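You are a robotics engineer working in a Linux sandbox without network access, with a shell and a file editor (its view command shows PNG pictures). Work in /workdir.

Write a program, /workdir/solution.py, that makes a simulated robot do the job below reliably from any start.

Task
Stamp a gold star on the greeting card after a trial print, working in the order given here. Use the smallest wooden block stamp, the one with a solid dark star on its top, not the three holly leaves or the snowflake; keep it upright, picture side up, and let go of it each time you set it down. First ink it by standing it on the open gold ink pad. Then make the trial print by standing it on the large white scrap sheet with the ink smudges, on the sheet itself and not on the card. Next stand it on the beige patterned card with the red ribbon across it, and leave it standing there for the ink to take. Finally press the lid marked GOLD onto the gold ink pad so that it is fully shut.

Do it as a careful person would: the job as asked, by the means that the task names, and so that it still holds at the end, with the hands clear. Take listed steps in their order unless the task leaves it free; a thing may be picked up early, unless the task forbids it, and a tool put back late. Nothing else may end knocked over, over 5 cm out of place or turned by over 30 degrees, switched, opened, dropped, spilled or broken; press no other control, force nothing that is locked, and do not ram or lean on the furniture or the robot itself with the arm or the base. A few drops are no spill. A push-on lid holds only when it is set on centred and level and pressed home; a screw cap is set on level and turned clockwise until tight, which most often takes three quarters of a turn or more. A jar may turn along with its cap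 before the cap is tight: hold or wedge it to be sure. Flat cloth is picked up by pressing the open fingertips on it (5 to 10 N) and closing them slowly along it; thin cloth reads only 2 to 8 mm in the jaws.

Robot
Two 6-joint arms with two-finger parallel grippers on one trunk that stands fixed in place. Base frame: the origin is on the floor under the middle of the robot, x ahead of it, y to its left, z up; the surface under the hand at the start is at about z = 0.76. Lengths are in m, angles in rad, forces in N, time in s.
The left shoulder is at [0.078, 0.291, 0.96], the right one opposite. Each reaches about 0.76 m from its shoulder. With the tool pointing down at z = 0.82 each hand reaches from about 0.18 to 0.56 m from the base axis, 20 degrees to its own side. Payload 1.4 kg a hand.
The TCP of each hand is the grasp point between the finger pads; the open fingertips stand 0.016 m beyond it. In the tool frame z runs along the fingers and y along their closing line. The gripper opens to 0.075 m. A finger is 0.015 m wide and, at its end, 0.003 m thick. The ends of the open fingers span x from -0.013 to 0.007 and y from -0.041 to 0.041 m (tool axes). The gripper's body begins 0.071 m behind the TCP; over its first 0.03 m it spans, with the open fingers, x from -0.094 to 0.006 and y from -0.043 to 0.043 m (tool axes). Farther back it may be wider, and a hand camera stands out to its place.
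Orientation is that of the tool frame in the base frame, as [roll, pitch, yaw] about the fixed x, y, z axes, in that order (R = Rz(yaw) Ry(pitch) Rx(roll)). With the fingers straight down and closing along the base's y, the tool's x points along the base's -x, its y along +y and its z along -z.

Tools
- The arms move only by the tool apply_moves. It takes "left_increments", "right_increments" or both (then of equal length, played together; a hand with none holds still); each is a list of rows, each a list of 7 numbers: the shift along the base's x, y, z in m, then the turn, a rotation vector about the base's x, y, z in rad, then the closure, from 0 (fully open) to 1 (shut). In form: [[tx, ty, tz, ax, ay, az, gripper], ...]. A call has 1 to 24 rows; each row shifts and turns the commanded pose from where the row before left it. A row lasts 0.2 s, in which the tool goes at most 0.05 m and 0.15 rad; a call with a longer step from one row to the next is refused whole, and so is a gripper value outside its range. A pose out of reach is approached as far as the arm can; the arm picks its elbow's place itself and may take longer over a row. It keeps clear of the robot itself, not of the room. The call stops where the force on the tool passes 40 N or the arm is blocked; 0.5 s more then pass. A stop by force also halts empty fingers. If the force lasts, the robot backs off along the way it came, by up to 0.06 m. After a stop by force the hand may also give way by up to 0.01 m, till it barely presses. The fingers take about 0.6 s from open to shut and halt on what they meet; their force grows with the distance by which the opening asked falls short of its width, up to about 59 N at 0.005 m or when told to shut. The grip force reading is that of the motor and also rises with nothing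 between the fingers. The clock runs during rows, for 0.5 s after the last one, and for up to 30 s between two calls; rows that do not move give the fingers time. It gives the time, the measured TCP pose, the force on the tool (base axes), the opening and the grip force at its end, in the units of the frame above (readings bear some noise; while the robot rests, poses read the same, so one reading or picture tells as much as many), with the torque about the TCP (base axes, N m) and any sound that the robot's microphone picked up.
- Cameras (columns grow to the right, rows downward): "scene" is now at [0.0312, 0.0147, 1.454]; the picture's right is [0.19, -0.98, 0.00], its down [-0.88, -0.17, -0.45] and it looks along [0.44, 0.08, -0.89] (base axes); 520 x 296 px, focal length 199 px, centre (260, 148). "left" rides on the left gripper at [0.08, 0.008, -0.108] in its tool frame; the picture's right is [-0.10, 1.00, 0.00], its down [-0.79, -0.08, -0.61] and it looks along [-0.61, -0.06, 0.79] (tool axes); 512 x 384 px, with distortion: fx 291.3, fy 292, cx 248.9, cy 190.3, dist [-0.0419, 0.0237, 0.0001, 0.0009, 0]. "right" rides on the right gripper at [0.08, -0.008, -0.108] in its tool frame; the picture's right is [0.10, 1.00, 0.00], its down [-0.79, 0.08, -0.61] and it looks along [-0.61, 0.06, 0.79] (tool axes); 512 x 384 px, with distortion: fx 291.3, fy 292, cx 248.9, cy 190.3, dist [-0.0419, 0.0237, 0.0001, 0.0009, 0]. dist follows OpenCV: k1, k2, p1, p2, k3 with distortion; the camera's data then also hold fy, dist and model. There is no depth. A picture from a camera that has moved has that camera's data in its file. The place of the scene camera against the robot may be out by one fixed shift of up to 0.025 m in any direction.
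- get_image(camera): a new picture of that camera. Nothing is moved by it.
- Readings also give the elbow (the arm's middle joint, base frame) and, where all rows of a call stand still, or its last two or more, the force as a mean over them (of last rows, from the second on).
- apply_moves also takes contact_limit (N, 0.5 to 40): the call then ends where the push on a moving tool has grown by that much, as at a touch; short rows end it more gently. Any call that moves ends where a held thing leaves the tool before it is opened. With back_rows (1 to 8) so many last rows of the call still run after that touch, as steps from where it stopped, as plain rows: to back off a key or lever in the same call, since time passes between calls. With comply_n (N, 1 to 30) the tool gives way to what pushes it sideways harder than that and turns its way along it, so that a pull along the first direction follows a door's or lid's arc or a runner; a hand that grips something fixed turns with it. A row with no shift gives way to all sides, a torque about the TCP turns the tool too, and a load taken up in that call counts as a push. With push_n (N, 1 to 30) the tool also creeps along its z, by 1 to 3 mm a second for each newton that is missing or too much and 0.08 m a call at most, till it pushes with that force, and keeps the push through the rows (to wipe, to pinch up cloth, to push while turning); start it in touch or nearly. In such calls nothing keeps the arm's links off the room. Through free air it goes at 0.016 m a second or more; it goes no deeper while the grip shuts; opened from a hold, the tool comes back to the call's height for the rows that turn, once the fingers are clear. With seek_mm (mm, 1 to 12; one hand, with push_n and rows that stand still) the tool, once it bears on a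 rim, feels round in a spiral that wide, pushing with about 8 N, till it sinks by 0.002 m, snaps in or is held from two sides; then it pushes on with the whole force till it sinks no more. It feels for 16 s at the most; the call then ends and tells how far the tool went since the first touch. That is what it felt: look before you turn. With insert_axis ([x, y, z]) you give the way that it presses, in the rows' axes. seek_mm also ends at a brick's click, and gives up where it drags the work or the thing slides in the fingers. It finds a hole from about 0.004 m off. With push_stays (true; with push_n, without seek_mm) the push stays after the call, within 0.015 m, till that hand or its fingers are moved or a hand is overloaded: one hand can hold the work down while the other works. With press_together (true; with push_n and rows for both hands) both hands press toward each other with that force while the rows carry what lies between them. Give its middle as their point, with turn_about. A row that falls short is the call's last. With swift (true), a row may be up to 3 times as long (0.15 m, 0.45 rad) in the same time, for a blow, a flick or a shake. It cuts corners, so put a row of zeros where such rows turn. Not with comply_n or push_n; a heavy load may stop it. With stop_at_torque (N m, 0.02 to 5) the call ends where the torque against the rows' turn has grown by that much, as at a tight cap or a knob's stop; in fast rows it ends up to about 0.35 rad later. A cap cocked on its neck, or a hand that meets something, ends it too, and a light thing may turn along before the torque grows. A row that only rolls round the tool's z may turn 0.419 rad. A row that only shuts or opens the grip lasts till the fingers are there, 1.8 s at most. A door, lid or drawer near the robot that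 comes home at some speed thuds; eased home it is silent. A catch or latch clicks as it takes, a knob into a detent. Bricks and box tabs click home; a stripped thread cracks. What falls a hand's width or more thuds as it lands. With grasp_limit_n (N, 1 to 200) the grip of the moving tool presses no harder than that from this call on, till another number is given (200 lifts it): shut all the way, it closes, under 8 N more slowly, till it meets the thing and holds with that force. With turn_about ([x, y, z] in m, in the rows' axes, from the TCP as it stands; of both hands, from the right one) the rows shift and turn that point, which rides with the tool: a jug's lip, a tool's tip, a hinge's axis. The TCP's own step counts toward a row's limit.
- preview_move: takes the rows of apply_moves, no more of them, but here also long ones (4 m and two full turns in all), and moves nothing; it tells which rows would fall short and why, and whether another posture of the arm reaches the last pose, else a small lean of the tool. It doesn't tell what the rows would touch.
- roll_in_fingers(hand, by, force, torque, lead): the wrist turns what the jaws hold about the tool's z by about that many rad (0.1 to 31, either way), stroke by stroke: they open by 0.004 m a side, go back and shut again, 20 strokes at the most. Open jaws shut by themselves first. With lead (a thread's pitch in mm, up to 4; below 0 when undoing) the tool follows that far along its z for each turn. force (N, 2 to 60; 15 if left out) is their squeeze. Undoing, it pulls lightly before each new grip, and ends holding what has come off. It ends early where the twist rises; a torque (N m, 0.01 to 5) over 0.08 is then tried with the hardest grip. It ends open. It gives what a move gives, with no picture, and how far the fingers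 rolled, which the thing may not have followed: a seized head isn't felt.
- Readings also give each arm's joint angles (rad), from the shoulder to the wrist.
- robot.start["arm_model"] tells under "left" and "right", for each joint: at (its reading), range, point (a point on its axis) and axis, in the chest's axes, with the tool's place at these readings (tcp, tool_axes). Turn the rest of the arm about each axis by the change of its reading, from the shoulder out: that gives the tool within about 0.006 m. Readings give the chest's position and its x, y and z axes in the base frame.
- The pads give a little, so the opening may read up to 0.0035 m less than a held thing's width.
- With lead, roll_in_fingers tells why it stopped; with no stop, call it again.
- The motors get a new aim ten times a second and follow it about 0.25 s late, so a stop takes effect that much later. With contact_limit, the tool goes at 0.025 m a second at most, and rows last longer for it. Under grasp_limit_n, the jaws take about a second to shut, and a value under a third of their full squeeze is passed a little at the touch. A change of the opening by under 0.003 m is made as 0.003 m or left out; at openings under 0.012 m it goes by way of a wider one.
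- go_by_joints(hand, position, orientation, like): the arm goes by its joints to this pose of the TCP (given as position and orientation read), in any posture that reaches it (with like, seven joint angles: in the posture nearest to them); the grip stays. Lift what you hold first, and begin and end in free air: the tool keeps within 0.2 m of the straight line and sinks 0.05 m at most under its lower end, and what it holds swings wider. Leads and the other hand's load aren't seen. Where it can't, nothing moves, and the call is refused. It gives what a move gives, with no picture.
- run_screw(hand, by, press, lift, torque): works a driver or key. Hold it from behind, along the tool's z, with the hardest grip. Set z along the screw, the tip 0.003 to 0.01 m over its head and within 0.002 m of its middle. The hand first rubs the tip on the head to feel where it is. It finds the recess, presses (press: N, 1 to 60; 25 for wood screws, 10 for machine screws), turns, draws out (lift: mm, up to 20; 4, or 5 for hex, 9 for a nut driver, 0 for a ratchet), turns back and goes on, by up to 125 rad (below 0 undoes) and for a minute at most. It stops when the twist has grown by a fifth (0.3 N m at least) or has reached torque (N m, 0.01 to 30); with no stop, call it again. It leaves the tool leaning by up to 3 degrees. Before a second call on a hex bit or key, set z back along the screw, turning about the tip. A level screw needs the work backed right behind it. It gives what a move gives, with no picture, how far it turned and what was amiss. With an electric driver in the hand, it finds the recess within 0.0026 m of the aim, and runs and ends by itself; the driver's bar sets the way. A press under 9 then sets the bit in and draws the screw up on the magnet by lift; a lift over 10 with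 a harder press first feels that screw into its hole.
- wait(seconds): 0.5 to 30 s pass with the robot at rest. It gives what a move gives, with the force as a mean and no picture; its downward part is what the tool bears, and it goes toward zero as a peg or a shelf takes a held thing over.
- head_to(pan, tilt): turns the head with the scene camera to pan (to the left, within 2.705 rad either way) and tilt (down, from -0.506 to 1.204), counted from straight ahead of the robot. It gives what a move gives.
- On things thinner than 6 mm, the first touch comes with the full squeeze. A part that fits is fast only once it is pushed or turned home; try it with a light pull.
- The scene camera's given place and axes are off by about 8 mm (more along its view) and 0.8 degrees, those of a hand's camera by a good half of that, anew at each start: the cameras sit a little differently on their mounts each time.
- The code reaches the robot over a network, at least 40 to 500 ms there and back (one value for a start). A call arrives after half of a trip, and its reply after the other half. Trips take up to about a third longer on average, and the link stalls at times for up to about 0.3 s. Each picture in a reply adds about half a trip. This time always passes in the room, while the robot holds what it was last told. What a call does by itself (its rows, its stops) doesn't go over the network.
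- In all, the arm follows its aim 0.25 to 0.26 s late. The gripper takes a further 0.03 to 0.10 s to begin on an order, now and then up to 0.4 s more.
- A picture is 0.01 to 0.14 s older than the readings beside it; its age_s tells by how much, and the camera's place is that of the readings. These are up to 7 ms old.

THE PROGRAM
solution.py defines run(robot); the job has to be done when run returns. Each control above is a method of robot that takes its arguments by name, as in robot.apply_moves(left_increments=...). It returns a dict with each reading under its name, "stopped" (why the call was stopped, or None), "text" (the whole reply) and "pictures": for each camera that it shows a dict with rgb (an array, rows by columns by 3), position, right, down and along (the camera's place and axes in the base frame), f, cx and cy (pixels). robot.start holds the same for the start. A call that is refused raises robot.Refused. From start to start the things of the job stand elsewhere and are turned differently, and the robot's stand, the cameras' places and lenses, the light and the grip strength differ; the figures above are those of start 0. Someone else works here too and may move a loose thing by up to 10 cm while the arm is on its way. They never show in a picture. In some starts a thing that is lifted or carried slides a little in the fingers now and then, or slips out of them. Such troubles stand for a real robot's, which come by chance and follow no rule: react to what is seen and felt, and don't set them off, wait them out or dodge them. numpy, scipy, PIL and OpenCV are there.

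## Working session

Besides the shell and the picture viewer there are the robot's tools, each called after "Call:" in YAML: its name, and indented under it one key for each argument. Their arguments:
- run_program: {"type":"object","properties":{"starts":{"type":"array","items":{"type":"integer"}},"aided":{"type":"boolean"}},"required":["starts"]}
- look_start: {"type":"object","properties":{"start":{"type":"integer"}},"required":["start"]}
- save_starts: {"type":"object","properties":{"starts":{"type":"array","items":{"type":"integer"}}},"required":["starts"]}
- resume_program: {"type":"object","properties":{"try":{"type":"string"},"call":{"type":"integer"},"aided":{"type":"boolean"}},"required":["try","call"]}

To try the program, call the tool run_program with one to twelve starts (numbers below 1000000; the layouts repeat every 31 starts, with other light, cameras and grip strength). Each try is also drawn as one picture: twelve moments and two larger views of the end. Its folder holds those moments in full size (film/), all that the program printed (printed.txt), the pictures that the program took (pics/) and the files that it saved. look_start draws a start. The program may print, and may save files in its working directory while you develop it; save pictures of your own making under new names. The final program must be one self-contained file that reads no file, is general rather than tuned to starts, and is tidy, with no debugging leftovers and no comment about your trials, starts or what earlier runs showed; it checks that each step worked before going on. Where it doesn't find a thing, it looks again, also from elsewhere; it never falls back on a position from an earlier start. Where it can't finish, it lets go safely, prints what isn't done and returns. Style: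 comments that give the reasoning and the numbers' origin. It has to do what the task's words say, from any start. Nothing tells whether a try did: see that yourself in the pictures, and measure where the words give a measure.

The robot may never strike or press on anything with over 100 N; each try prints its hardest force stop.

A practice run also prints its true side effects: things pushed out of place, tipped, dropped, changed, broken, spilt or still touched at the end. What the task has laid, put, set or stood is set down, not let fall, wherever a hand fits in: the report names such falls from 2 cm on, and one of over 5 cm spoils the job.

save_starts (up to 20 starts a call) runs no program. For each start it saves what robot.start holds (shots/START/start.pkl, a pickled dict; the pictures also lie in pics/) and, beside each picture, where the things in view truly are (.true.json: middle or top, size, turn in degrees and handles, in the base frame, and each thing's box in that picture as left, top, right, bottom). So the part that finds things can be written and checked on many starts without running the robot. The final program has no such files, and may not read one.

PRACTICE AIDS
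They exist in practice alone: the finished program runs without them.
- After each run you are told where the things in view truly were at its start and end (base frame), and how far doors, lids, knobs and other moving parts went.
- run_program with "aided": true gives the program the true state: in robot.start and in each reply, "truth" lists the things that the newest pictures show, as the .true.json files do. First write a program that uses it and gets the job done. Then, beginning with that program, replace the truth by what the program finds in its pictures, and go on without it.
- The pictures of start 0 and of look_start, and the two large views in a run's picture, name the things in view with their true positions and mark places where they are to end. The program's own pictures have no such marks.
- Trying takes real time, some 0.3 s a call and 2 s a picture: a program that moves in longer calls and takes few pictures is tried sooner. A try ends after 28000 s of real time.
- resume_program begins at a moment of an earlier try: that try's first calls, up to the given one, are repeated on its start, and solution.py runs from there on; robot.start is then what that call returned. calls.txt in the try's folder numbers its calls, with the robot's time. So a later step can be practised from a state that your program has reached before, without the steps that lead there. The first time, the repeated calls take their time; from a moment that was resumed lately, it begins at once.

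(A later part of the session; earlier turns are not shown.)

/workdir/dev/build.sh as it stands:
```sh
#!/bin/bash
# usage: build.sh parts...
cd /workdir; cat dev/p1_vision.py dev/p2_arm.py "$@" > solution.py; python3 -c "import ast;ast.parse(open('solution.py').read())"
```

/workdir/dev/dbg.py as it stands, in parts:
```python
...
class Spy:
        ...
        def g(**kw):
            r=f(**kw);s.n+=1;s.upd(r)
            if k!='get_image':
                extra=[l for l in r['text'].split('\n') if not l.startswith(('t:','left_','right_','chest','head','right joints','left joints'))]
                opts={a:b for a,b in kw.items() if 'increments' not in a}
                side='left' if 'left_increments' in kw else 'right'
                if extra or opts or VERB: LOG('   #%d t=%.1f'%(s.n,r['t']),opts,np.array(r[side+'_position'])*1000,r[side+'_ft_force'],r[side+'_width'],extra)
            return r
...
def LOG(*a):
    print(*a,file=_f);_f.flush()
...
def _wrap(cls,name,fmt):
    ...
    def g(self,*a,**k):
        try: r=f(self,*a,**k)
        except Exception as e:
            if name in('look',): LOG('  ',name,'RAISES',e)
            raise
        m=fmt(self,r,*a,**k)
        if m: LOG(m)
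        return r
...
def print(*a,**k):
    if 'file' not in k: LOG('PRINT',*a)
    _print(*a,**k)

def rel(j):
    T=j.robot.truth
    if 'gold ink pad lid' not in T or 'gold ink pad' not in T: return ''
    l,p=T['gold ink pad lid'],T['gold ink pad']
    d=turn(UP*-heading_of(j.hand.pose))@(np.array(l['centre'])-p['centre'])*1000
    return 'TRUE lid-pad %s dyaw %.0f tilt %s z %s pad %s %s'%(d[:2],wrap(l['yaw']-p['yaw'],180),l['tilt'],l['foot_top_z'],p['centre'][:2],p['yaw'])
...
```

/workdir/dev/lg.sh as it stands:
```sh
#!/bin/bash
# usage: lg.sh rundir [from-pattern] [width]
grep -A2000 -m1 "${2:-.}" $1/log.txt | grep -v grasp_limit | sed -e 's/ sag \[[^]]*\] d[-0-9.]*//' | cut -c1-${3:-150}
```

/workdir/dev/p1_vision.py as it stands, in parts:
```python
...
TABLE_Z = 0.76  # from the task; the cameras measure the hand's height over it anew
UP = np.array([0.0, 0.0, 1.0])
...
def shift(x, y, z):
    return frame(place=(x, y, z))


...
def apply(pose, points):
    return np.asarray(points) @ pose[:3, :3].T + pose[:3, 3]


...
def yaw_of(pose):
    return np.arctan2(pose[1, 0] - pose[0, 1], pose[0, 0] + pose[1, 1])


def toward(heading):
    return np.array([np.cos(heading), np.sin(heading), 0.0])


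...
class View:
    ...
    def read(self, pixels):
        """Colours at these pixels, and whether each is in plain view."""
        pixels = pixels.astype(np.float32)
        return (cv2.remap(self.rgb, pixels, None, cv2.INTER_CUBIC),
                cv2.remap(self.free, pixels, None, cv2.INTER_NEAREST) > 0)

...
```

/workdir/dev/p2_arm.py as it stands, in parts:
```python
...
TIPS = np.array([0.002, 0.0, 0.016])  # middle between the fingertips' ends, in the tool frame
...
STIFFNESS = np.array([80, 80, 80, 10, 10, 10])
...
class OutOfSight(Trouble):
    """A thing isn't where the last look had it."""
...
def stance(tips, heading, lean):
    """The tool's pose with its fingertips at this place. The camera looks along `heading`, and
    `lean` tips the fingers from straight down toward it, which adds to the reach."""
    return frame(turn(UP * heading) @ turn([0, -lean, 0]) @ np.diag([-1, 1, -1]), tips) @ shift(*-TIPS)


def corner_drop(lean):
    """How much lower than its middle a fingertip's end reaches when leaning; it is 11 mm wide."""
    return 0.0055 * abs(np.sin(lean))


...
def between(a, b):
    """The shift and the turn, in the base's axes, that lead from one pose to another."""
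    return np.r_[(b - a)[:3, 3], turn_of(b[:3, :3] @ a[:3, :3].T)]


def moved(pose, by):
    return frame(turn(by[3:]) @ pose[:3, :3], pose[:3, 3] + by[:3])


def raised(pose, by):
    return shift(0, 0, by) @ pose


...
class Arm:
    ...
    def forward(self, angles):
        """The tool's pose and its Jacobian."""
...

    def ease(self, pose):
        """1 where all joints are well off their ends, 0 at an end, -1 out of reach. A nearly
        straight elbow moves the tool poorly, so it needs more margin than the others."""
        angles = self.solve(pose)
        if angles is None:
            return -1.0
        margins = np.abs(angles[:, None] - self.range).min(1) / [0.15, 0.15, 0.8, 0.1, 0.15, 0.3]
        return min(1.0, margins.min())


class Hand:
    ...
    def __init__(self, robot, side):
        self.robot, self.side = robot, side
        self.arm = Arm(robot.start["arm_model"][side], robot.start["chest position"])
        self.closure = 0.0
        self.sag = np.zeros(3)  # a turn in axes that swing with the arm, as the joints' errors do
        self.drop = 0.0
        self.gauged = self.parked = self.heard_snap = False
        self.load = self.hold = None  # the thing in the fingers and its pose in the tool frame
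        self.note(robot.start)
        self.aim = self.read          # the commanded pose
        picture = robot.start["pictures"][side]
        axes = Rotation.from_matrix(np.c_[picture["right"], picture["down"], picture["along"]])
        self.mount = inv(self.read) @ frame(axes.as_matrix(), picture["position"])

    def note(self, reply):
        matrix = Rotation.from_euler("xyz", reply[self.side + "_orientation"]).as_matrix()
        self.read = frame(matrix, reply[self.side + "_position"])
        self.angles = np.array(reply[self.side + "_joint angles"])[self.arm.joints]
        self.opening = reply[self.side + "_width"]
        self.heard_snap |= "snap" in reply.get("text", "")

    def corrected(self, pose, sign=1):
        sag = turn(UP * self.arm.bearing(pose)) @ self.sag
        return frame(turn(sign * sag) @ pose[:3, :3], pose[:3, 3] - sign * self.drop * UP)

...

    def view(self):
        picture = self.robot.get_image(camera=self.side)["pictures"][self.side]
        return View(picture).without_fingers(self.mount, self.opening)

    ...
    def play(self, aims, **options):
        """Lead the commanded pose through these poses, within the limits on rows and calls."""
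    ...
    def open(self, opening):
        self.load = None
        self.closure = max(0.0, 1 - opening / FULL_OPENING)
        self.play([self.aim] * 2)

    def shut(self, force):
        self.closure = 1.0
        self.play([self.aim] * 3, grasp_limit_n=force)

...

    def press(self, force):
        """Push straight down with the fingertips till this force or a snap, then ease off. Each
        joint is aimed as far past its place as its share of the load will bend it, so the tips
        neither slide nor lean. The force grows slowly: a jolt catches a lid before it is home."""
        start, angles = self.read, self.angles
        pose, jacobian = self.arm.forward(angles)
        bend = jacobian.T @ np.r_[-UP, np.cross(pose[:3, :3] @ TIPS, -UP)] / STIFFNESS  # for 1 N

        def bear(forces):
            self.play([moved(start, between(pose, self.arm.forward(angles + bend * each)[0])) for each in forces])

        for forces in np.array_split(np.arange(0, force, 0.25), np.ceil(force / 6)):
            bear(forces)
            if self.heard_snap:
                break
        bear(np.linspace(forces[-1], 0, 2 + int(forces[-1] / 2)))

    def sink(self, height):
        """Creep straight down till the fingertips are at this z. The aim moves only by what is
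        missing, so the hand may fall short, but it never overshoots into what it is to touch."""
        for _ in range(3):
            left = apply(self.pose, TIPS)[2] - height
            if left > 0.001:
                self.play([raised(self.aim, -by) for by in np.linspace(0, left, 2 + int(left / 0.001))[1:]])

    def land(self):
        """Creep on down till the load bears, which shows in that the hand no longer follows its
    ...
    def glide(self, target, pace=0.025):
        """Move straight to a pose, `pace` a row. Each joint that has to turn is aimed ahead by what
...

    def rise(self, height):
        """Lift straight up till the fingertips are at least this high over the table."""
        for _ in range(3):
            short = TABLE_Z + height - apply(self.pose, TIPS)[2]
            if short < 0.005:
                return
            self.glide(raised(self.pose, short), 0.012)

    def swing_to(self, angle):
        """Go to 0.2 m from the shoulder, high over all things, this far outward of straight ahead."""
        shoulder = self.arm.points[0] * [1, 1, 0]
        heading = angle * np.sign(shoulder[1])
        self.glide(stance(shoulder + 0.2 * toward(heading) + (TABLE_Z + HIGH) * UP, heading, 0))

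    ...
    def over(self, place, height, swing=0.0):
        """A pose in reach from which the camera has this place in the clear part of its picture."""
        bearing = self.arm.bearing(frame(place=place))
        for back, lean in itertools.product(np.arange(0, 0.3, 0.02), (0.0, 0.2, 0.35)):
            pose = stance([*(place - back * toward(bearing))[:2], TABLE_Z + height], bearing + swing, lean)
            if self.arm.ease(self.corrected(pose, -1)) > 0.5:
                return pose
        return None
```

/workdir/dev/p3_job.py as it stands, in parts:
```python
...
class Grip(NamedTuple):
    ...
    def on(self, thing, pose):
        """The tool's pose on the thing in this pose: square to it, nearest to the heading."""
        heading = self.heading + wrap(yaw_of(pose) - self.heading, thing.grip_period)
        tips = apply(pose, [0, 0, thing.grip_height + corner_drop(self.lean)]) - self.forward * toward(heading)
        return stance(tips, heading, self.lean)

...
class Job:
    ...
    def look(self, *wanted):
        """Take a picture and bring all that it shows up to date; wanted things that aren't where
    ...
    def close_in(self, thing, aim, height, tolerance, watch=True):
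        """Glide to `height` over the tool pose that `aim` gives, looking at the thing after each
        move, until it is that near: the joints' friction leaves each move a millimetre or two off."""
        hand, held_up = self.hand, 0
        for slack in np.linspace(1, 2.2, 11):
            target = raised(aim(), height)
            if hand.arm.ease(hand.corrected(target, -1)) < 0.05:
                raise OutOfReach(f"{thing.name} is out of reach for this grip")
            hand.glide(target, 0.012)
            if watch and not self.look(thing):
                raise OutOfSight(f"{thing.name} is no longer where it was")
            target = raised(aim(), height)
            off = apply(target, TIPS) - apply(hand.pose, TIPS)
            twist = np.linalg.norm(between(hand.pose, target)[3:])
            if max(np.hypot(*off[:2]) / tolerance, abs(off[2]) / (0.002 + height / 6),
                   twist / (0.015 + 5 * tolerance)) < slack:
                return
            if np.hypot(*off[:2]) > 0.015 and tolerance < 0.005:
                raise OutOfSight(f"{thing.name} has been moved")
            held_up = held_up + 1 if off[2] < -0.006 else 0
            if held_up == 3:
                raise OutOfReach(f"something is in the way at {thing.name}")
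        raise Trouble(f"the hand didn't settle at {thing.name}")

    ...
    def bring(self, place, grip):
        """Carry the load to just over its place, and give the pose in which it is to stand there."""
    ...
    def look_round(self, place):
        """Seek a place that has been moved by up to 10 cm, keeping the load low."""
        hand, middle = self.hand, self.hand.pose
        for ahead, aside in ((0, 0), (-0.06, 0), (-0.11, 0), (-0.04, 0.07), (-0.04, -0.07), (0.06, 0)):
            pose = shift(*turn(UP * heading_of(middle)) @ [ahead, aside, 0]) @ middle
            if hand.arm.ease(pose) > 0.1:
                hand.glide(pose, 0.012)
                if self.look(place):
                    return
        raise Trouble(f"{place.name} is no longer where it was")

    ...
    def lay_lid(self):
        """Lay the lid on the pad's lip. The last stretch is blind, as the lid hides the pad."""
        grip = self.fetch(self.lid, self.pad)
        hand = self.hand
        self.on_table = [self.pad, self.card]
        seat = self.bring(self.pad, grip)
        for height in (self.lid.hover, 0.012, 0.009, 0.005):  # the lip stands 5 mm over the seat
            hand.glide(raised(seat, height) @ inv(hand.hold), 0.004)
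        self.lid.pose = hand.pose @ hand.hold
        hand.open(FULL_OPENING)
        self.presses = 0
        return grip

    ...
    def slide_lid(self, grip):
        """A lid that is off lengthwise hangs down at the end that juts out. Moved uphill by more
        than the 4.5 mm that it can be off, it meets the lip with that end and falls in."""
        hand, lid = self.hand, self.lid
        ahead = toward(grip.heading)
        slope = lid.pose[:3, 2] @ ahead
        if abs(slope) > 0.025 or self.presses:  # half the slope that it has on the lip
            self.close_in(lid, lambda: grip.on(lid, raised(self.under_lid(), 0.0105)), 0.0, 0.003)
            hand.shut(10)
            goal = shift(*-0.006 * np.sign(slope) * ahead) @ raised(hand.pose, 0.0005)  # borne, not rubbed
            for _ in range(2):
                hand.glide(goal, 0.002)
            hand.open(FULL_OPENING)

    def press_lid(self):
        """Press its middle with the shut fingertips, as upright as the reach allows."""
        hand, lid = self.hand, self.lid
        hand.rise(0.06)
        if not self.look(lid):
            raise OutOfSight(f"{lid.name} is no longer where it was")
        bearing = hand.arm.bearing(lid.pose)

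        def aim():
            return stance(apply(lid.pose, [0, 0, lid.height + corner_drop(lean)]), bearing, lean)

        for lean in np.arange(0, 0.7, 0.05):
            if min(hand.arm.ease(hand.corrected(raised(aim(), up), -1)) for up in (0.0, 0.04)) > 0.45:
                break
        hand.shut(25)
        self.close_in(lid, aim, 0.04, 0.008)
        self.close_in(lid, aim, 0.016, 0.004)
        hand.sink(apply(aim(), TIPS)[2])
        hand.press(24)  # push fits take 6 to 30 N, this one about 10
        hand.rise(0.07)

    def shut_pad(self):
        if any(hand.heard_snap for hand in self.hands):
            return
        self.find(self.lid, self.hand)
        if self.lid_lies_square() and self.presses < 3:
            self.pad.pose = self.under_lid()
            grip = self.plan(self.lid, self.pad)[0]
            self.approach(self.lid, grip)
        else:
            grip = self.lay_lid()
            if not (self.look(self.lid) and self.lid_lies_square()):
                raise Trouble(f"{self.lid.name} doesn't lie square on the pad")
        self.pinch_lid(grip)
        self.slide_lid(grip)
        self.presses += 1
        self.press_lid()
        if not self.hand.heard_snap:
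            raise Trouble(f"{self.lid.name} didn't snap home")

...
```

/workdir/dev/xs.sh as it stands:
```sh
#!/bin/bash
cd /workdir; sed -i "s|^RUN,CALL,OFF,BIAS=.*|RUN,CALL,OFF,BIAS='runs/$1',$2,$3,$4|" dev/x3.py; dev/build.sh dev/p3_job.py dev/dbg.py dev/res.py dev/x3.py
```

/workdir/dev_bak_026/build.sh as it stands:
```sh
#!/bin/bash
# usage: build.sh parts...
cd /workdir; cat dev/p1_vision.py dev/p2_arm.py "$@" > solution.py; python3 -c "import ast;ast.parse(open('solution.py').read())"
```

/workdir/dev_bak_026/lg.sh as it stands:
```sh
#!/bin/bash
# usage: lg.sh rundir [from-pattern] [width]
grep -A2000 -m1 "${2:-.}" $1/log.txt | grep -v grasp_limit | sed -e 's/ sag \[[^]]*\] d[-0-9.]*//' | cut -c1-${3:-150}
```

```bash
cd /workdir; python3 - <<'E'
def sub(f,a,b,n=1):
    s=open(f).read(); assert s.count(a)==n,(f,a,s.count(a)); open(f,'w').write(s.replace(a,b))
A='dev/p2_arm.py';J='dev/p3_job.py'
s=open(A).read()
a=s.index('    def press(self, force):');b=s.index('    def sink(self')
s=s[:a]+'''    def press(self, force, drift):
        """Push down with the fingertips, by 1 N more each second, till this force or a snap, then
        ease off. Each joint is aimed as far past its place as its share of the load will bend it,
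        so the tips neither slide nor lean; only over the first 3 N they move aside by `drift`."""
        start, angles = self.aim, self.angles
        pose, jacobian = self.arm.forward(angles)
        bend = jacobian.T @ np.r_[-UP, np.cross(pose[:3, :3] @ TIPS, -UP)] / STIFFNESS  # for 1 N

        def bear(forces):
            bent = (between(pose, self.arm.forward(angles + bend * each)[0]) for each in forces)
            self.play([shift(*drift * min(1, each / 3)) @ moved(start, by) for each, by in zip(forces, bent)])

        for forces in np.array_split(np.arange(0, force, 0.25), np.ceil(force / 4)):
            bear(forces)
            if self.heard_snap:
                break
        bear(np.linspace(forces[-1], 0, 2 + int(forces[-1] / 2)))

'''+s[b:]
a=s.index('    def rise(self, height):');b=s.index('    def swing_to(self')
s=s[:a]+'''    def rise(self, height):
        """Lift the fingertips straight up till they are at least this high over the table. At the
        edge of its reach the hand leans outward for that."""
        for _ in range(3):
            short = TABLE_Z + height - apply(self.pose, TIPS)[2]
            if short < 0.005:
                return
            tips = raised(self.pose, short) @ shift(*TIPS)
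            axis = np.cross(toward(self.arm.bearing(tips)), UP)
            targets = [moved(tips, np.r_[0, 0, 0, lean * axis]) @ shift(*-TIPS) for lean in np.arange(0, 0.3, 0.04)]
            self.glide(next((pose for pose in targets if self.ease(pose) > 0.3), targets[0]), 0.012)

'''+s[b:]
open(A,'w').write(s)
sub(A,'''    def view(self):''','''    def ease(self, pose):
        return self.arm.ease(self.corrected(pose, -1))

    def view(self):''')
sub(A,"if self.arm.ease(self.corrected(pose, -1)) > 0.5:","if self.ease(pose) > 0.5:")
sub(J,"if hand.arm.ease(hand.corrected(target, -1)) < 0.05:","if hand.ease(target) < 0.05:")
sub(J,"if hand.arm.ease(pose) > 0.1:","if hand.ease(pose) > 0.1:")
s=open(J).read()
a=s.index('    def press_lid(self):');b=s.index('    def shut_pad(self')
s=s[:a]+'''    def press_lid(self):
        """Press it with the shut fingertips, as upright as the reach allows. A lid that is dragged
        to and fro in its play catches before it is home, so the tips come down on a slant across
        it and hold it against the lip: on the near side, since they also tend that way."""
        hand, lid = self.hand, self.lid
        hand.rise(0.06)
        if not self.look(lid):
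            raise OutOfSight(f"{lid.name} is no longer where it was")
        bearing = hand.arm.bearing(lid.pose)
        across = toward(yaw_of(lid.pose) + np.pi / 2)
        drift = -0.018 * np.sign(across @ toward(bearing)) * across

        def aim():
            return stance(apply(lid.pose, [0, 0, lid.height + corner_drop(lean)]) - drift / 2, bearing, lean)

        for lean in np.arange(0, 0.65, 0.05):
            if min(hand.ease(raised(aim(), up)) for up in (0.0, 0.05)) > 0.7:
                break
        hand.shut(25)
        self.close_in(lid, aim, 0.04, 0.008)
        self.close_in(lid, aim, 0.018, 0.004)
        hand.sink(apply(aim(), TIPS)[2] + 0.003)
        hand.press(26, drift)  # push fits take 6 to 30 N; at 33 the arm stops as blocked
        hand.rise(0.07)

'''+s[b:]
open(J,'w').write(s)
E
grep -n "arm.ease" dev/p3_job.py; cat >> dev/dbg.py <<'E'
_wrap(Hand,'land',lambda h,r:'  landed foot z %.1f'%((h.pose@h.hold)[2,3]*1000-760))
E
dev/build.sh dev/p3_job.py dev/dbg.py
```

```text
192:            ease = min(arm.ease(tool), arm.ease(grip.peek(thing) @ raised(tool, 0.045)))
```

Call:
run_program:
  starts: [5,24,8,2]
  aided: true

```text
start 5: the program ran to its end; ended at 338 s after 184 calls; force stops 0; side effects: none; picture: runs/036_start5/film.png
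truly, at the start (base frame, m): star stamp middle [0.338, -0.103, 0.772], turned -77.0 degrees; gold ink pad middle [0.441, -0.052, 0.768], turned -113.0 degrees; scrap card sheet middle [0.354, 0.196, 0.76], turned 88.0 degrees; acetate card front middle [0.355, 0.231, 0.761], turned 43.0 degrees; gold ink pad lid middle [0.32, -0.02, 0.766], turned 90.0 degrees; red ink pad lid middle [0.285, -0.27, 0.773], turned 92.0 degrees; red ink pad middle [0.285, -0.27, 0.768], turned 92.0 degrees; stamping platform lid middle [0.52, -0.24, 0.78], turned to -0.2 degrees (shut 0.0, open 115.0); snowflake stamp middle [0.565, -0.1, 0.772], turned 102.0 degrees; greeting cling stamp middle [0.525, -0.24, 0.775], turned 90.0 degrees; stamping platform middle [0.52, -0.24, 0.772], turned 90.0 degrees; square stamp block middle [0.56, -0.015, 0.766], turned 81.0 degrees; brown ink pad lid middle [0.3, -0.365, 0.773], turned 178.0 degrees; brown ink pad middle [0.3, -0.365, 0.768], turned 178.0 degrees; holly stamp middle [0.54, 0.08, 0.772], turned 90.0 degrees; gold border sticker middle [0.497, 0.234, 0.761], turned 108.0 degrees
truly, at the end (base frame, m): star stamp middle [0.351, 0.23, 0.773], turned -13.0 degrees; gold ink pad middle [0.438, -0.051, 0.768], turned -114.0 degrees; scrap card sheet middle [0.353, 0.195, 0.76], turned 88.0 degrees; acetate card front middle [0.355, 0.231, 0.761], turned 43.0 degrees; navy eraser block middle [0.307, 0.42, 0.77], turned 76.0 degrees; brown ink pad lid middle [0.3, -0.365, 0.773], turned 178.0 degrees; white foam tape roll middle [0.336, 0.431, 0.782], turned 77.0 degrees; brown ink pad middle [0.3, -0.365, 0.768], turned 178.0 degrees; clear plastic tray middle [0.38, 0.437, 0.775], turned 76.0 degrees; red ink pad lid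 middle [0.285, -0.27, 0.773], turned 92.0 degrees; seal press lever middle [0.348, 0.655, 0.83], turned to 24.0 degrees (shut 24.0, open 0.0); embossing machine crank middle [0.475, -0.406, 0.906], turned to 0.0 degrees (shut 0.0, open 360.0); red ink pad middle [0.285, -0.27, 0.768], turned 92.0 degrees; black foam stamping mat middle [0.395, 0.435, 0.77], turned 77.0 degrees; grey sanding block middle [0.419, 0.42, 0.78], turned 78.0 degrees; seal press middle [0.352, 0.655, 0.777], turned 90.0 degrees
truly, parts that move: stamping platform lid turns from 0 (shut) to 115 (open) degrees: -0.2 at the start, -0.2 to -0.2 on the way, -0.2 at the end; embossing machine crank turns from 0 (shut) to 360 (open) degrees: 0 at the start, 0 to 0 on the way, 0 at the end; seal press lever turns from 24 (shut) to 0 (open) degrees: 24 at the start, 24 to 24 on the way, 24 at the end
Done: the stamp stands on the card and the ink pad is shut.

start 24: the program ran to its end; ended at 383 s after 208 calls; force stops 0; side effects: none; picture: runs/036_start24/film.png
truly, at the start (base frame, m): star stamp middle [0.583, -0.17, 0.772], turned -70.0 degrees; gold ink pad middle [0.506, -0.07, 0.768], turned 92.0 degrees; scrap card sheet middle [0.454, 0.146, 0.76], turned 88.0 degrees; acetate card front middle [0.455, 0.181, 0.761], turned 43.0 degrees; brown ink pad lid middle [0.4, -0.415, 0.773], turned 178.0 degrees; brown ink pad middle [0.4, -0.415, 0.768], turned 178.0 degrees; embossing machine crank middle [0.575, -0.456, 0.906], turned to 0.0 degrees (shut 0.0, open 360.0); red ink pad lid middle [0.385, -0.32, 0.773], turned 92.0 degrees; red ink pad middle [0.385, -0.32, 0.768], turned 92.0 degrees; embossing machine roller middle [0.575, -0.595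, 0.824], turned to 0.0 degrees (shut 0.0, open 360.0); embossing machine middle [0.575, -0.595, 0.849], turned 90.0 degrees; navy eraser block middle [0.407, 0.37, 0.77], turned 76.0 degrees; gold ink pad lid middle [0.42, -0.07, 0.766], turned 90.0 degrees; white foam tape roll middle [0.436, 0.381, 0.782], turned 77.0 degrees; clear plastic tray middle [0.48, 0.387, 0.775], turned 76.0 degrees; grey sanding block middle [0.519, 0.37, 0.78], turned 78.0 degrees
truly, at the end (base frame, m): star stamp middle [0.456, 0.18, 0.773], turned -21.0 degrees; gold ink pad middle [0.504, -0.072, 0.768], turned 92.0 degrees; scrap card sheet middle [0.453, 0.145, 0.76], turned 88.0 degrees; acetate card front middle [0.455, 0.181, 0.761], turned 43.0 degrees; brown ink pad lid middle [0.4, -0.415, 0.773], turned 178.0 degrees; brown ink pad middle [0.4, -0.415, 0.768], turned 178.0 degrees; red ink pad lid middle [0.385, -0.32, 0.773], turned 92.0 degrees; navy eraser block middle [0.407, 0.37, 0.77], turned 76.0 degrees; red ink pad middle [0.385, -0.32, 0.768], turned 92.0 degrees; white foam tape roll middle [0.436, 0.381, 0.782], turned 77.0 degrees; seal press lever middle [0.448, 0.605, 0.83], turned to 24.0 degrees (shut 24.0, open 0.0); clear plastic tray middle [0.48, 0.387, 0.775], turned 76.0 degrees; seal press middle [0.452, 0.605, 0.777], turned 90.0 degrees; black foam stamping mat middle [0.495, 0.385, 0.77], turned 77.0 degrees; embossing machine crank middle [0.575, -0.456, 0.906], turned to 0.0 degrees (shut 0.0, open 360.0); grey sanding block middle [0.519, 0.37, 0.78], turned 78.0 degrees
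truly, parts that move: embossing machine crank turns from 0 (shut) to 360 (open) degrees: 0 at the start, 0 to 0 on the way, 0 at the end; embossing machine roller turns from 0 (shut) to 360 (open) degrees: 0 at the start, 0 to 0 on the way, 0 at the end; seal press lever turns from 24 (shut) to 0 (open) degrees: 24 at the start, 24 to 24 on the way, 24 at the end; stamping platform lid turns from 0 (shut) to 115 (open) degrees: -0.2 at the start, -0.2 to -0.2 on the way, -0.2 at the end; tag punch lever turns from 24 (shut) to 0 (open) degrees: 24 at the start, 24 to 24 on the way, 24 at the end
Done: the stamp stands on the card and the ink pad is shut.

start 8: the program ran to its end; ended at 449 s after 247 calls; force stops 0; side effects: none; picture: runs/036_start8/film.png
truly, at the start (base frame, m): star stamp middle [0.603, -0.165, 0.772], turned -88.0 degrees; gold ink pad middle [0.52, -0.062, 0.768], turned 93.0 degrees; scrap card sheet middle [0.454, 0.146, 0.76], turned 88.0 degrees; acetate card front middle [0.455, 0.181, 0.761], turned 43.0 degrees; gold ink pad lid middle [0.42, -0.07, 0.766], turned 90.0 degrees; red ink pad lid middle [0.385, -0.32, 0.773], turned 92.0 degrees; red ink pad middle [0.385, -0.32, 0.768], turned 92.0 degrees; navy eraser block middle [0.407, 0.37, 0.77], turned 76.0 degrees; white foam tape roll middle [0.436, 0.381, 0.782], turned 77.0 degrees; clear plastic tray middle [0.48, 0.387, 0.775], turned 76.0 degrees; brown ink pad lid middle [0.4, -0.415, 0.773], turned 178.0 degrees; grey sanding block middle [0.519, 0.37, 0.78], turned 78.0 degrees; gold border sticker middle [0.597, 0.184, 0.761], turned 108.0 degrees; black foam stamping mat middle [0.495, 0.385, 0.77], turned 77.0 degrees; brown ink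 pad middle [0.4, -0.415, 0.768], turned 178.0 degrees; gem sticker sheet middle [0.615, 0.188, 0.76], turned 108.0 degrees
truly, at the end (base frame, m): star stamp middle [0.456, 0.18, 0.773], turned -20.0 degrees; gold ink pad middle [0.508, -0.061, 0.768], turned 94.0 degrees; scrap card sheet middle [0.454, 0.146, 0.76], turned 88.0 degrees; acetate card front middle [0.455, 0.181, 0.761], turned 43.0 degrees; brown ink pad lid middle [0.4, -0.415, 0.773], turned 178.0 degrees; brown ink pad middle [0.4, -0.415, 0.768], turned 178.0 degrees; red ink pad lid middle [0.385, -0.32, 0.773], turned 92.0 degrees; navy eraser block middle [0.407, 0.37, 0.77], turned 76.0 degrees; red ink pad middle [0.385, -0.32, 0.768], turned 92.0 degrees; white foam tape roll middle [0.436, 0.381, 0.782], turned 77.0 degrees; seal press lever middle [0.448, 0.605, 0.83], turned to 24.0 degrees (shut 24.0, open 0.0); clear plastic tray middle [0.48, 0.387, 0.775], turned 76.0 degrees; seal press middle [0.452, 0.605, 0.777], turned 90.0 degrees; black foam stamping mat middle [0.495, 0.385, 0.77], turned 77.0 degrees; embossing machine crank middle [0.575, -0.456, 0.906], turned to 0.0 degrees (shut 0.0, open 360.0); grey sanding block middle [0.519, 0.37, 0.78], turned 78.0 degrees
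truly, parts that move: embossing machine crank turns from 0 (shut) to 360 (open) degrees: 0 at the start, 0 to 0 on the way, 0 at the end; seal press lever turns from 24 (shut) to 0 (open) degrees: 24 at the start, 24 to 24 on the way, 24 at the end; stamping platform lid turns from 0 (shut) to 115 (open) degrees: -0.2 at the start, -0.2 to -0.2 on the way, -0.2 at the end; tag punch lever turns from 24 (shut) to 0 (open) degrees: 24 at the start, 24 to 24 on the way, 24 at the end
Beginning again: the GOLD lid didn't snap home.
Done: the stamp stands on the card and the ink pad is shut.

start 2: the program ran to its end; ended at 375 s after 199 calls; force stops 0; side effects: none; picture: runs/036_start2/film.png
truly, at the start (base frame, m): star stamp middle [0.437, -0.154, 0.772], turned -39.0 degrees; gold ink pad middle [0.552, -0.104, 0.768], turned 63.0 degrees; scrap card sheet middle [0.454, 0.146, 0.76], turned 88.0 degrees; acetate card front middle [0.455, 0.181, 0.761], turned 43.0 degrees; gold ink pad lid middle [0.42, -0.07, 0.766], turned 90.0 degrees; red ink pad lid middle [0.385, -0.32, 0.773], turned 92.0 degrees; red ink pad middle [0.385, -0.32, 0.768], turned 92.0 degrees; navy eraser block middle [0.407, 0.37, 0.77], turned 76.0 degrees; white foam tape roll middle [0.436, 0.381, 0.782], turned 77.0 degrees; brown ink pad lid middle [0.4, -0.415, 0.773], turned 178.0 degrees; brown ink pad middle [0.4, -0.415, 0.768], turned 178.0 degrees; gold border sticker middle [0.597, 0.184, 0.761], turned 108.0 degrees; grey sanding block middle [0.519, 0.37, 0.78], turned 78.0 degrees; gem sticker sheet middle [0.615, 0.188, 0.76], turned 108.0 degrees; clear plastic tray middle [0.48, 0.387, 0.775], turned 76.0 degrees; black foam stamping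 mat middle [0.495, 0.385, 0.77], turned 77.0 degrees
truly, at the end (base frame, m): star stamp middle [0.458, 0.181, 0.773], turned -22.0 degrees; gold ink pad middle [0.552, -0.101, 0.768], turned 63.0 degrees; scrap card sheet middle [0.454, 0.147, 0.76], turned 88.0 degrees; acetate card front middle [0.455, 0.182, 0.761], turned 43.0 degrees; brown ink pad lid middle [0.4, -0.415, 0.773], turned 178.0 degrees; brown ink pad middle [0.4, -0.415, 0.768], turned 178.0 degrees; red ink pad lid middle [0.385, -0.32, 0.773], turned 92.0 degrees; red ink pad middle [0.385, -0.32, 0.768], turned 92.0 degrees; navy eraser block middle [0.407, 0.37, 0.77], turned 76.0 degrees; seal press lever middle [0.448, 0.605, 0.83], turned to 24.0 degrees (shut 24.0, open 0.0); white foam tape roll middle [0.436, 0.381, 0.782], turned 77.0 degrees; seal press middle [0.452, 0.605, 0.777], turned 90.0 degrees; clear plastic tray middle [0.48, 0.387, 0.775], turned 76.0 degrees; black foam stamping mat middle [0.495, 0.385, 0.77], turned 77.0 degrees; embossing machine crank middle [0.575, -0.456, 0.906], turned to 0.0 degrees (shut 0.0, open 360.0); tag punch lever middle [0.452, 0.725, 0.835], turned to 24.0 degrees (shut 24.0, open 0.0)
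truly, parts that move: embossing machine crank turns from 0 (shut) to 360 (open) degrees: 0 at the start, 0 to 0 on the way, 0 at the end; seal press lever turns from 24 (shut) to 0 (open) degrees: 24 at the start, 24 to 24 on the way, 24 at the end; stamping platform lid turns from 0 (shut) to 115 (open) degrees: -0.2 at the start, -0.2 to -0.2 on the way, -0.2 at the end; tag punch lever turns from 24 (shut) to 0 (open) degrees: 24 at the start, 24 to 24 on the way, 24 at the end
Done: the stamp stands on the card and the ink pad is shut.
```

```bash
cd /workdir; cat > dev/sm.sh <<'E'
#!/bin/bash
# short summary of runs
for r in "$@"; do echo "== $r"; grep -E "PRINT|landed|STAMP ON|snap|FINAL|PLAN|stopp|out of reach|blocked" $r/log.txt | sed -e 's/the star stamp/stamp/;s/the gold ink pad/pad/;s/a free place on the scrap sheet/blank/;s/the GOLD lid/lid/' | cut -c1-${W:-110}; done
E
chmod +x dev/sm.sh; dev/sm.sh runs/036_*; dev/lg.sh runs/036_start8 "DONE lay_lid" 130 | head -60
```

```text
== runs/036_start2
PLAN stamp -> pad: right lean 0.42 take 54 set 23 fwd 0.000
PLAN stamp -> pad: right lean 0.42 take 54 set 23 fwd 0.000
  landed foot z 15.0
STAMP ON pad True rel [-0.1 0.4 15.6 y-132.9 t0.0]
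PLAN stamp -> blank: right lean 0.42 take 23 set 49 fwd 0.000
  landed foot z 2.8
STAMP ON blank True rel [0.5 -0.9 0.1 y-41.4 t0.0]
PLAN stamp -> the card: left lean 0.00 take -41 set -15 fwd 0.000
PLAN stamp -> the card: left lean 0.00 take -39 set -16 fwd 0.000
  landed foot z 1.1
STAMP ON the card True rel [1.8 -1.7 1.0 y-65.1 t0.0]
PLAN lid -> pad: right lean 0.52 take 94 set 66 fwd 0.000
PLAN lid -> pad: right lean 0.52 take 93 set 66 fwd 0.000
   #177 t=331.6 {} [ 552.1 -101.   785.6] [-4.1, -1.3, 0.7] 0.075 ['heard: snap']
STAMP ON the card True rel [3.1 -1.9 1.0 y-65.1 t0.0]
PRINT Done: the stamp stands on the card and the ink pad is shut.
== runs/036_start24
PLAN stamp -> pad: right lean 0.42 take 24 set 27 fwd 0.000
PLAN stamp -> pad: right lean 0.42 take 24 set 27 fwd 0.000
  landed foot z 16.5
STAMP ON pad True rel [2.0 0.6 15.5 y-158.7 t0.0]
PLAN stamp -> blank: right lean 0.30 take 27 set 47 fwd 0.000
  landed foot z 1.2
STAMP ON blank True rel [1.0 -1.5 -0.1 y-43.0 t0.0]
PLAN stamp -> the card: left lean 0.00 take -43 set -17 fwd 0.000
PLAN stamp -> the card: left lean 0.00 take -43 set -18 fwd 0.000
  landed foot z 2.9
STAMP ON the card True rel [0.4 -1.3 1.2 y-63.8 t0.0]
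PLAN lid -> pad: right lean 0.42 take 92 set 94 fwd 0.000
PLAN lid -> pad: right lean 0.42 take 93 set 95 fwd 0.000
   #196 t=360.4 {} [508.6 -74.4 792.9] [0.6, -1.0, 14.0] 0.0 ['heard: snap']
STAMP ON the card True rel [1.8 -1.8 1.0 y-63.9 t0.0]
PRINT Done: the stamp stands on the card and the ink pad is shut.
== runs/036_start5
PLAN stamp -> pad: right lean 0.15 take 14 set 34 fwd 0.000
PLAN stamp -> pad: right lean 0.15 take 14 set 34 fwd 0.000
  landed foot z 17.9
STAMP ON pad True rel [1.1 -1.8 15.5 y-123.6 t0.0]
PLAN stamp -> blank: right lean 0.15 take 34 set 62 fwd 0.000
  landed foot z 3.0
STAMP ON blank True rel [3.5 -1.1 0.2 y-28.3 t0.0]
PLAN stamp -> the card: left lean 0.00 take -28 set -11 fwd 0.000
PLAN stamp -> the card: left lean 0.00 take -30 set -14 fwd 0.000
  landed foot z 2.0
STAMP ON the card True rel [-2.1 2.2 1.2 y-55.9 t0.0]
PLAN lid -> pad: right lean 0.15 take 89 set 66 fwd 0.000
PLAN lid -> pad: right lean 0.15 take 91 set 68 fwd 0.000
   #172 t=314.4 {} [443.2 -46.3 793. ] [1.2, -0.5, 12.0] 0.0 ['heard: snap']
STAMP ON the card True rel [-1.0 2.0 0.9 y-56.5 t0.0]
PRINT Done: the stamp stands on the card and the ink pad is shut.
== runs/036_start8
PLAN stamp -> pad: right lean 0.52 take -1 set 27 fwd 0.000
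PLAN stamp -> pad: right lean 0.52 take -0 set 27 fwd 0.000
  landed foot z 14.8
STAMP ON pad True rel [-1.6 2.6 15.6 y-155.0 t0.0]
PLAN stamp -> blank: right lean 0.42 take 26 set 47 fwd 0.000
  landed foot z 2.3
STAMP ON blank True rel [1.2 0.6 0.1 y-43.2 t0.0]
PLAN stamp -> the card: left lean 0.00 take -44 set -17 fwd 0.000
PLAN stamp -> the card: left lean 0.00 take -39 set -18 fwd 0.000
  landed foot z 2.9
STAMP ON the card True rel [0.6 -1.0 1.0 y-62.9 t0.0]
PLAN lid -> pad: right lean 0.52 take 91 set 94 fwd 0.000
PLAN lid -> pad: right lean 0.52 take 87 set 90 fwd 0.000
PRINT Beginning again: lid didn't snap home.
PLAN lid -> pad: right lean 0.52 take 91 set 91 fwd 0.000
   #235 t=427.3 {} [512.3 -63.1 792.4] [-1.4, -1.3, 15.7] 0.0 ['heard: snap']
STAMP ON the card True rel [3.1 -1.0 -0.1 y-63.0 t0.3]
PRINT Done: the stamp stands on the card and the ink pad is shut.
DONE lay_lid
 #168 r tips [517.  -62.1  14.9] h91 OK Lid [516.8 -60.7 9.5 y91.1 t3.5] q[0.96, 0.89, 0.66, 0.65] 
        TRUE lid-pad [2. 2.] dyaw 0 tilt 4 z [0.767, 0.787] pad [0.52, -0.061] 93.0
 #170 r tips [520.1 -59.3  16.9] h91 OK Lid [516.5 -58.6 8.3 y91.2 t1.6] q[0.97, 0.93, 0.68, 0.65] 
        TRUE lid-pad [2. 1.] dyaw 0 tilt 2 z [0.768, 0.783] pad [0.52, -0.061] 93.0
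 #172 r tips [519.7 -57.7  17. ] h91 OK Lid [516.5 -58.4 8.5 y91.2 t1.5] q[0.96, 0.93, 0.68, 0.66] 
        TRUE lid-pad [2. 1.] dyaw 0 tilt 2 z [0.768, 0.783] pad [0.52, -0.061] 93.0
 #174 r tips [519.2 -58.7  14.1] h91 OK Lid [516.5 -58.7 8.3 y91.2 t1.5] q[0.98, 0.92, 0.67, 0.65] 
        TRUE lid-pad [2. 1.] dyaw 0 tilt 2 z [0.768, 0.783] pad [0.52, -0.061] 93.0
  closed in 0.009 off [-1.3 -0.  -1.5]
DONE pinch_lid
DONE slide_lid
 #180 r tips [517.8 -59.5  55.6] h91 OK Lid [517.8 -59.7 9.2 y90.8 t1.5] q[0.96, 1.0, 0.72, 0.67] 
        TRUE lid-pad [2. 1.] dyaw 0 tilt 2 z [0.768, 0.783] pad [0.521, -0.061] 93.0
 #183 r tips [526.5 -58.6  64.7] h28 OK Lid [518.9 -58.6 7.0 y91.1 t0.9] q[0.99, 1.0, 0.77, 0.68] 
        TRUE lid-pad [0.  2.2] dyaw 0 tilt 2 z [0.768, 0.783] pad [0.521, -0.061] 93.0
  closed in 0.040 off [ 1.4  0.4 -4. ]
 #185 r tips [527.  -57.8  39.8] h28 OK Lid [518.6 -58.5 6.9 y91.0 t1.0] q[0.95, 0.91, 0.76, 0.68] 
        TRUE lid-pad [0.  2.2] dyaw 0 tilt 2 z [0.768, 0.783] pad [0.521, -0.061] 93.0
  closed in 0.018 off [ 0.7 -0.4 -1.2]
  sunk to 22.4 of 23.5
DONE press_lid
PRINT Beginning again: the GOLD lid didn't snap home.
DONE recover
 #199 r tips [518.5 -59.4 107. ] h28 OK Lid [515.2 -57.7 6.3 y91.3 t1.4] q[0.96, 0.91, 0.76, 0.68] 
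        TRUE lid-pad [2.3 4.4] dyaw 0 tilt 3 z [0.767, 0.783] pad [0.515, -0.063] 93.0
PLAN the GOLD lid -> the gold ink pad: right lean 0.52 take 91 set 91 fwd 0.000
 #203 r tips [513.5 -58.   59. ] h91 OK Lid [513.3 -60.7 7.5 y90.7 t2.4] q[0.99, 1.0, 0.72, 0.67] 
        TRUE lid-pad [ 5.  -0.1] dyaw 0 tilt 3 z [0.767, 0.783] pad [0.515, -0.063] 93.0
  closed in 0.050 off [-0.2 -2.5  3.3]
 #205 r tips [511.6 -60.7  35.8] h91 OK Lid [513.7 -61.4 7.4 y90.7 t2.4] q[0.99, 1.0, 0.71, 0.66] 
        TRUE lid-pad [ 5.  -0.1] dyaw 0 tilt 3 z [0.767, 0.783] pad [0.515, -0.063] 93.0
 #207 r tips [513.7 -61.8  33.9] h91 OK Lid [513.1 -61.1 8.5 y90.9 t2.6] q[0.99, 1.0, 0.7, 0.66] 
        TRUE lid-pad [ 5.  -0.1] dyaw 0 tilt 3 z [0.767, 0.783] pad [0.515, -0.063] 93.0
  closed in 0.022 off [-0.6  0.9  1.4]
 #209 r tips [514.1 -62.1  11.1] h91 OK Lid [513.8 -60.8 7.2 y90.9 t2.5] q[0.96, 0.86, 0.66, 0.65] 
        TRUE lid-pad [ 5.  -0.1] dyaw 0 tilt 3 z [0.767, 0.783] pad [0.515, -0.063] 93.0
  closed in 0.009 off [1.  1.3 0.4]
DONE pinch_lid
 #215 r tips [516.2 -59.7  11.5] h91 OK Lid [513.0 -58.2 8.7 y91.2 t2.3] q[0.96, 0.87, 0.65, 0.65] 
        TRUE lid-pad [ 4.  -0.1] dyaw 0 tilt 3 z [0.767, 0.783] pad [0.515, -0.062] 93.0
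 #217 r tips [516.3 -58.2  16.1] h91 OK Lid [512.8 -57.6 8.4 y91.0 t2.3] q[0.99, 0.92, 0.67, 0.65] 
        TRUE lid-pad [ 4.  -0.1] dyaw 0 tilt 3 z [0.767, 0.783] pad [0.515, -0.062] 93.0
 #219 r tips [513.7 -57.6  12.3] h91 OK Lid [512.7 -57.6 7.9 y91.1 t2.5] q[0.98, 0.87, 0.66, 0.65] 
        TRUE lid-pad [ 4.  -0.1] dyaw 0 tilt 3 z [0.767, 0.783] pad [0.515, -0.062] 93.0
  closed in 0.000 off [-0.9 -0.   1.3]
DONE slide_lid
 #225 r tips [512.4 -63.4  57.6] h91 OK Lid [511.0 -62.6 8.2 y91.0 t0.5] q[0.99, 1.0, 0.71, 0.67] 
        TRUE lid-pad [0. 0.] dyaw 1 tilt 0 z [0.769, 0.781] pad [0.513, -0.061] 93.0
 #228 r tips [521.7 -62.7  64.1] h28 OK Lid [511.8 -60.3 5.6 y91.5 t0.9] q[0.96, 1.0, 0.77, 0.68] 
        TRUE lid-pad [0. 0.] dyaw 1 tilt 0 z [0.769, 0.781] pad [0.513, -0.061] 93.0
  closed in 0.040 off [-0.9  2.4 -4.9]
 #230 r tips [521.6 -61.6  39.4] h28 OK Lid [511.2 -60.0 5.9 y91.3 t0.8] q[0.99, 0.92, 0.77, 0.67] 
        TRUE lid-pad [0. 0.] dyaw 1 tilt 0 z [0.769, 0.781] pad [0.513, -0.061] 93.0
  closed in 0.018 off [-1.3  1.6 -1.9]
  sunk to 21.3 of 22.5
   #235 t=427.3 {} [512.3 -63.1 792.4] [-1.4, -1.3, 15.7] 0.0 ['heard: snap']
DONE press_lid
DONE recover
 #241 r tips [401.5 101.7 117.3] h50 OK Card [455.3 179.5 0.0 y40.9 t0.0] q[1.0, 0.87, 0.84] 
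```

```bash
cd /workdir; dev/lg.sh runs/036_start2 "DONE lay_lid" 130 | head -24;  grep -A3 "DONE lay_lid" runs/036_start{5,24}/log.txt -h| cut -c1-120; grep -B3 -A3 "#177" runs/036_start2/log.txt | cut -c1-150
```

```text
DONE lay_lid
 #167 r tips [554.7 -98.5  19.7] h66 OK Lid [555.7 -97.7 10.0 y65.8 t0.8] q[0.94, 0.93, 0.65, 0.65] 
        TRUE lid-pad [0. 0.] dyaw 0 tilt 0 z [0.769, 0.781] pad [0.554, -0.104] 63.0
 #169 r tips [555.9 -97.4  15.8] h66 OK Lid [554.8 -95.7 9.9 y66.0 t0.8] q[0.96, 0.9, 0.64, 0.64] 
        TRUE lid-pad [0. 0.] dyaw 0 tilt 0 z [0.769, 0.781] pad [0.554, -0.104] 63.0
 #171 r tips [552.1 -96.   11.9] h66 OK Lid [554.9 -94.9 10.6 y66.0 t0.7] q[0.95, 0.83, 0.62, 0.64] 
        TRUE lid-pad [0. 0.] dyaw 0 tilt 0 z [0.769, 0.781] pad [0.554, -0.104] 63.0
 #173 r tips [554.9 -94.5  16.3] h66 OK Lid [555.1 -95.5 11.0 y66.0 t0.7] q[0.97, 0.88, 0.65, 0.65] 
        TRUE lid-pad [0. 0.] dyaw 0 tilt 0 z [0.769, 0.781] pad [0.554, -0.104] 63.0
  closed in 0.009 off [-0.9 -0.5 -1.1]
   #177 t=331.6 {} [ 552.1 -101.   785.6] [-4.1, -1.3, 0.7] 0.075 ['heard: snap']
DONE pinch_lid
DONE slide_lid
 #179 r tips [554.8 -95.5  55.9] h66 OK Lid [554.7 -96.2 11.8 y65.6 t0.6] q[1.0, 1.0, 0.73, 0.68] 
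        TRUE lid-pad [0. 0.] dyaw 0 tilt 0 z [0.769, 0.781] pad [0.553, -0.104] 63.0
 #182 r tips [564.7 -99.1  68.1] h23 OK Lid [552.0 -96.7 8.0 y65.9 t1.5] q[1.0, 1.0, 0.75, 0.69] 
        TRUE lid-pad [0. 0.] dyaw 0 tilt 0 z [0.769, 0.781] pad [0.553, -0.104] 63.0
  closed in 0.040 off [-4.2 -1.1 -6.5]
 #184 r tips [ 558.6 -101.    35.3] h23 OK Lid [552.4 -95.9 7.8 y65.9 t1.6] q[1.0, 0.87, 0.77, 0.69] 
        TRUE lid-pad [0. 0.] dyaw 0 tilt 0 z [0.769, 0.781] pad [0.553, -0.104] 63.0
  closed in 0.018 off [2.3 1.5 4.2]
  sunk to 24.2 of 24.5
DONE press_lid
DONE recover
DONE lay_lid
 #148 r tips [443.3 -44.1  15. ] h68 sag [-0.3  2.8] d0.4 OK Lid [444.0 -42.9 10.7 y67.6 t4.1] q[0.96, 0.92, 0.82, 0.68]
        TRUE lid-pad [ 3. -2.] dyaw 0 tilt 4 z [0.767, 0.787] pad [0.441, -0.051] -113.0
 #150 r tips [443.4 -41.2  14.6] h68 sag [-0.3  2.8] d0.4 OK Lid [442.9 -41.5 10.5 y67.8 t4.1] q[0.96, 0.91, 0.83, 0.69]
--
DONE lay_lid
 #174 r tips [509.8 -70.4  13.1] h95 sag [-1.6  0.9] d3.4 OK Lid [509.4 -70.3 3.5 y95.5 t0.3] q[0.94, 0.96, 0.72, 0.68] 
        TRUE lid-pad [0.1 1. ] dyaw 1 tilt 0 z [0.769, 0.781] pad [0.507, -0.071] 92.0
 #176 r tips [509.9 -69.6  10.1] h95 sag [-1.6  0.9] d3.4 OK Lid [509.0 -69.6 3.5 y95.6 t0.2] q[0.96, 0.94, 0.72, 0.68] 
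        TRUE lid-pad [0. 0.] dyaw 0 tilt 0 z [0.769, 0.781] pad [0.554, -0.104] 63.0
  closed in 0.009 off [-0.9 -0.5 -1.1]
   #176 t=330.4 {'grasp_limit_n': 10} [ 552.1 -101.   785.6] [-2.4, -0.2, 1.2] 0.0678 []
   #177 t=331.6 {} [ 552.1 -101.   785.6] [-4.1, -1.3, 0.7] 0.075 ['heard: snap']
DONE pinch_lid
DONE slide_lid
 #179 r tips [554.8 -95.5  55.9] h66 sag [0.3 5.3] d4.3 OK Lid [554.7 -96.2 11.8 y65.6 t0.6] q[1.0, 1.0, 0.73, 0.68] 
```

```bash
cd /workdir; python3 - <<'E'
def sub(f,a,b,n=1):
    s=open(f).read(); assert s.count(a)==n,(f,a,s.count(a)); open(f,'w').write(s.replace(a,b))
A='dev/p2_arm.py';J='dev/p3_job.py'
sub(A,"        self.gauged = self.parked = self.heard_snap = False\n","        self.gauged = self.parked = False\n        self.snaps = 0                # heard while this hand moved\n")
sub(A,'''        self.heard_snap |= "snap" in reply.get("text", "")''','''        self.snaps += "snap" in reply.get("text", "")''')
sub(A,"        start, angles = self.aim, self.angles\n","        start, angles, snaps = self.aim, self.angles, self.snaps\n")
sub(A,"            if self.heard_snap:\n","            if self.snaps > snaps:\n")
sub(J,"any(hand.heard_snap for hand in self.hands)","any(hand.snaps for hand in self.hands)")
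sub(J,"if not self.hand.heard_snap:","if not self.hand.snaps:")
sub(J,'''        """Lay the lid on the pad's lip. The last stretch is blind, as the lid hides the pad."""''',
'''        """Lay the lid on the pad's lip; the last stretch is blind, as the lid hides the pad. In the
        very middle of its play the lid would catch before it is home, so it goes on 2 mm ahead."""''')
sub(J,"        seat = self.bring(self.pad, grip)\n","        seat = shift(*0.002 * toward(grip.heading)) @ self.bring(self.pad, grip)\n")
sub(J,'''        than the 4.5 mm that it can be off, it meets the lip with that end and falls in."""''','''        than it can be off, it meets the lip with that end and falls in."""''')
sub(J,"        if abs(slope) > 0.025 or self.presses:  # half the slope that it has on the lip","        if abs(slope) > 0.018 or self.presses:  # half the least slope that it has on the lip")
sub(J,"shift(*-0.006 * np.sign(slope) * ahead)","shift(*-0.007 * np.sign(slope) * ahead)")
E
cat >> dev/dbg.py <<'E'
def _fin(j,r):
    if j.robot.truth:
        j.robot.get_image(camera=j.hand.side);return 'FINAL '+rel(j)
_wrap(Job,'press_lid',_fin)
_sl=Job.slide_lid
def _sl1(j,g):
    LOG('SLOPE %.3f side %.3f'%(j.lid.pose[:3,2]@toward(g.heading),j.lid.pose[:3,2]@toward(g.heading+np.pi/2)));n=j.robot.n
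    _sl(j,g)
    if j.robot.n>n: LOG('SLID')
Job.slide_lid=_sl1
E
cat > dev/sm.sh <<'E'
#!/bin/bash
# short summary of runs
for r in "$@"; do echo "== $r"; python3 - $r <<'P'
import sys,re
L=open(sys.argv[1]+'/log.txt').read().split('\n');want=False;land=[];on=[]
for l in L:
    if l.startswith(('DONE lay_lid','DONE slide_lid')): want=l[5:8]
    if 'TRUE' in l and want and not l.startswith('FINAL'): print('  ',want,l.strip()[13:].split(' pad')[0]);want=False
    if 'landed' in l: land.append(l.split()[-1])
    if l.startswith('STAMP ON'): on.append(l.split(' rel ')[0].split()[-1][0]+l.split(' rel ')[1].split(' y')[0]+']')
    if re.search("PRINT|FINAL|SLOPE|SLID",l): print('  ',l.split(' pad [')[0][:150])
    elif l.startswith('   #') and re.search("\['|\[\"",l): print('  ',l.strip()[:230])
print('   landed',*land,'on',*on)
P
done
E
dev/build.sh dev/p3_job.py dev/dbg.py
```

```text
(no output)
```

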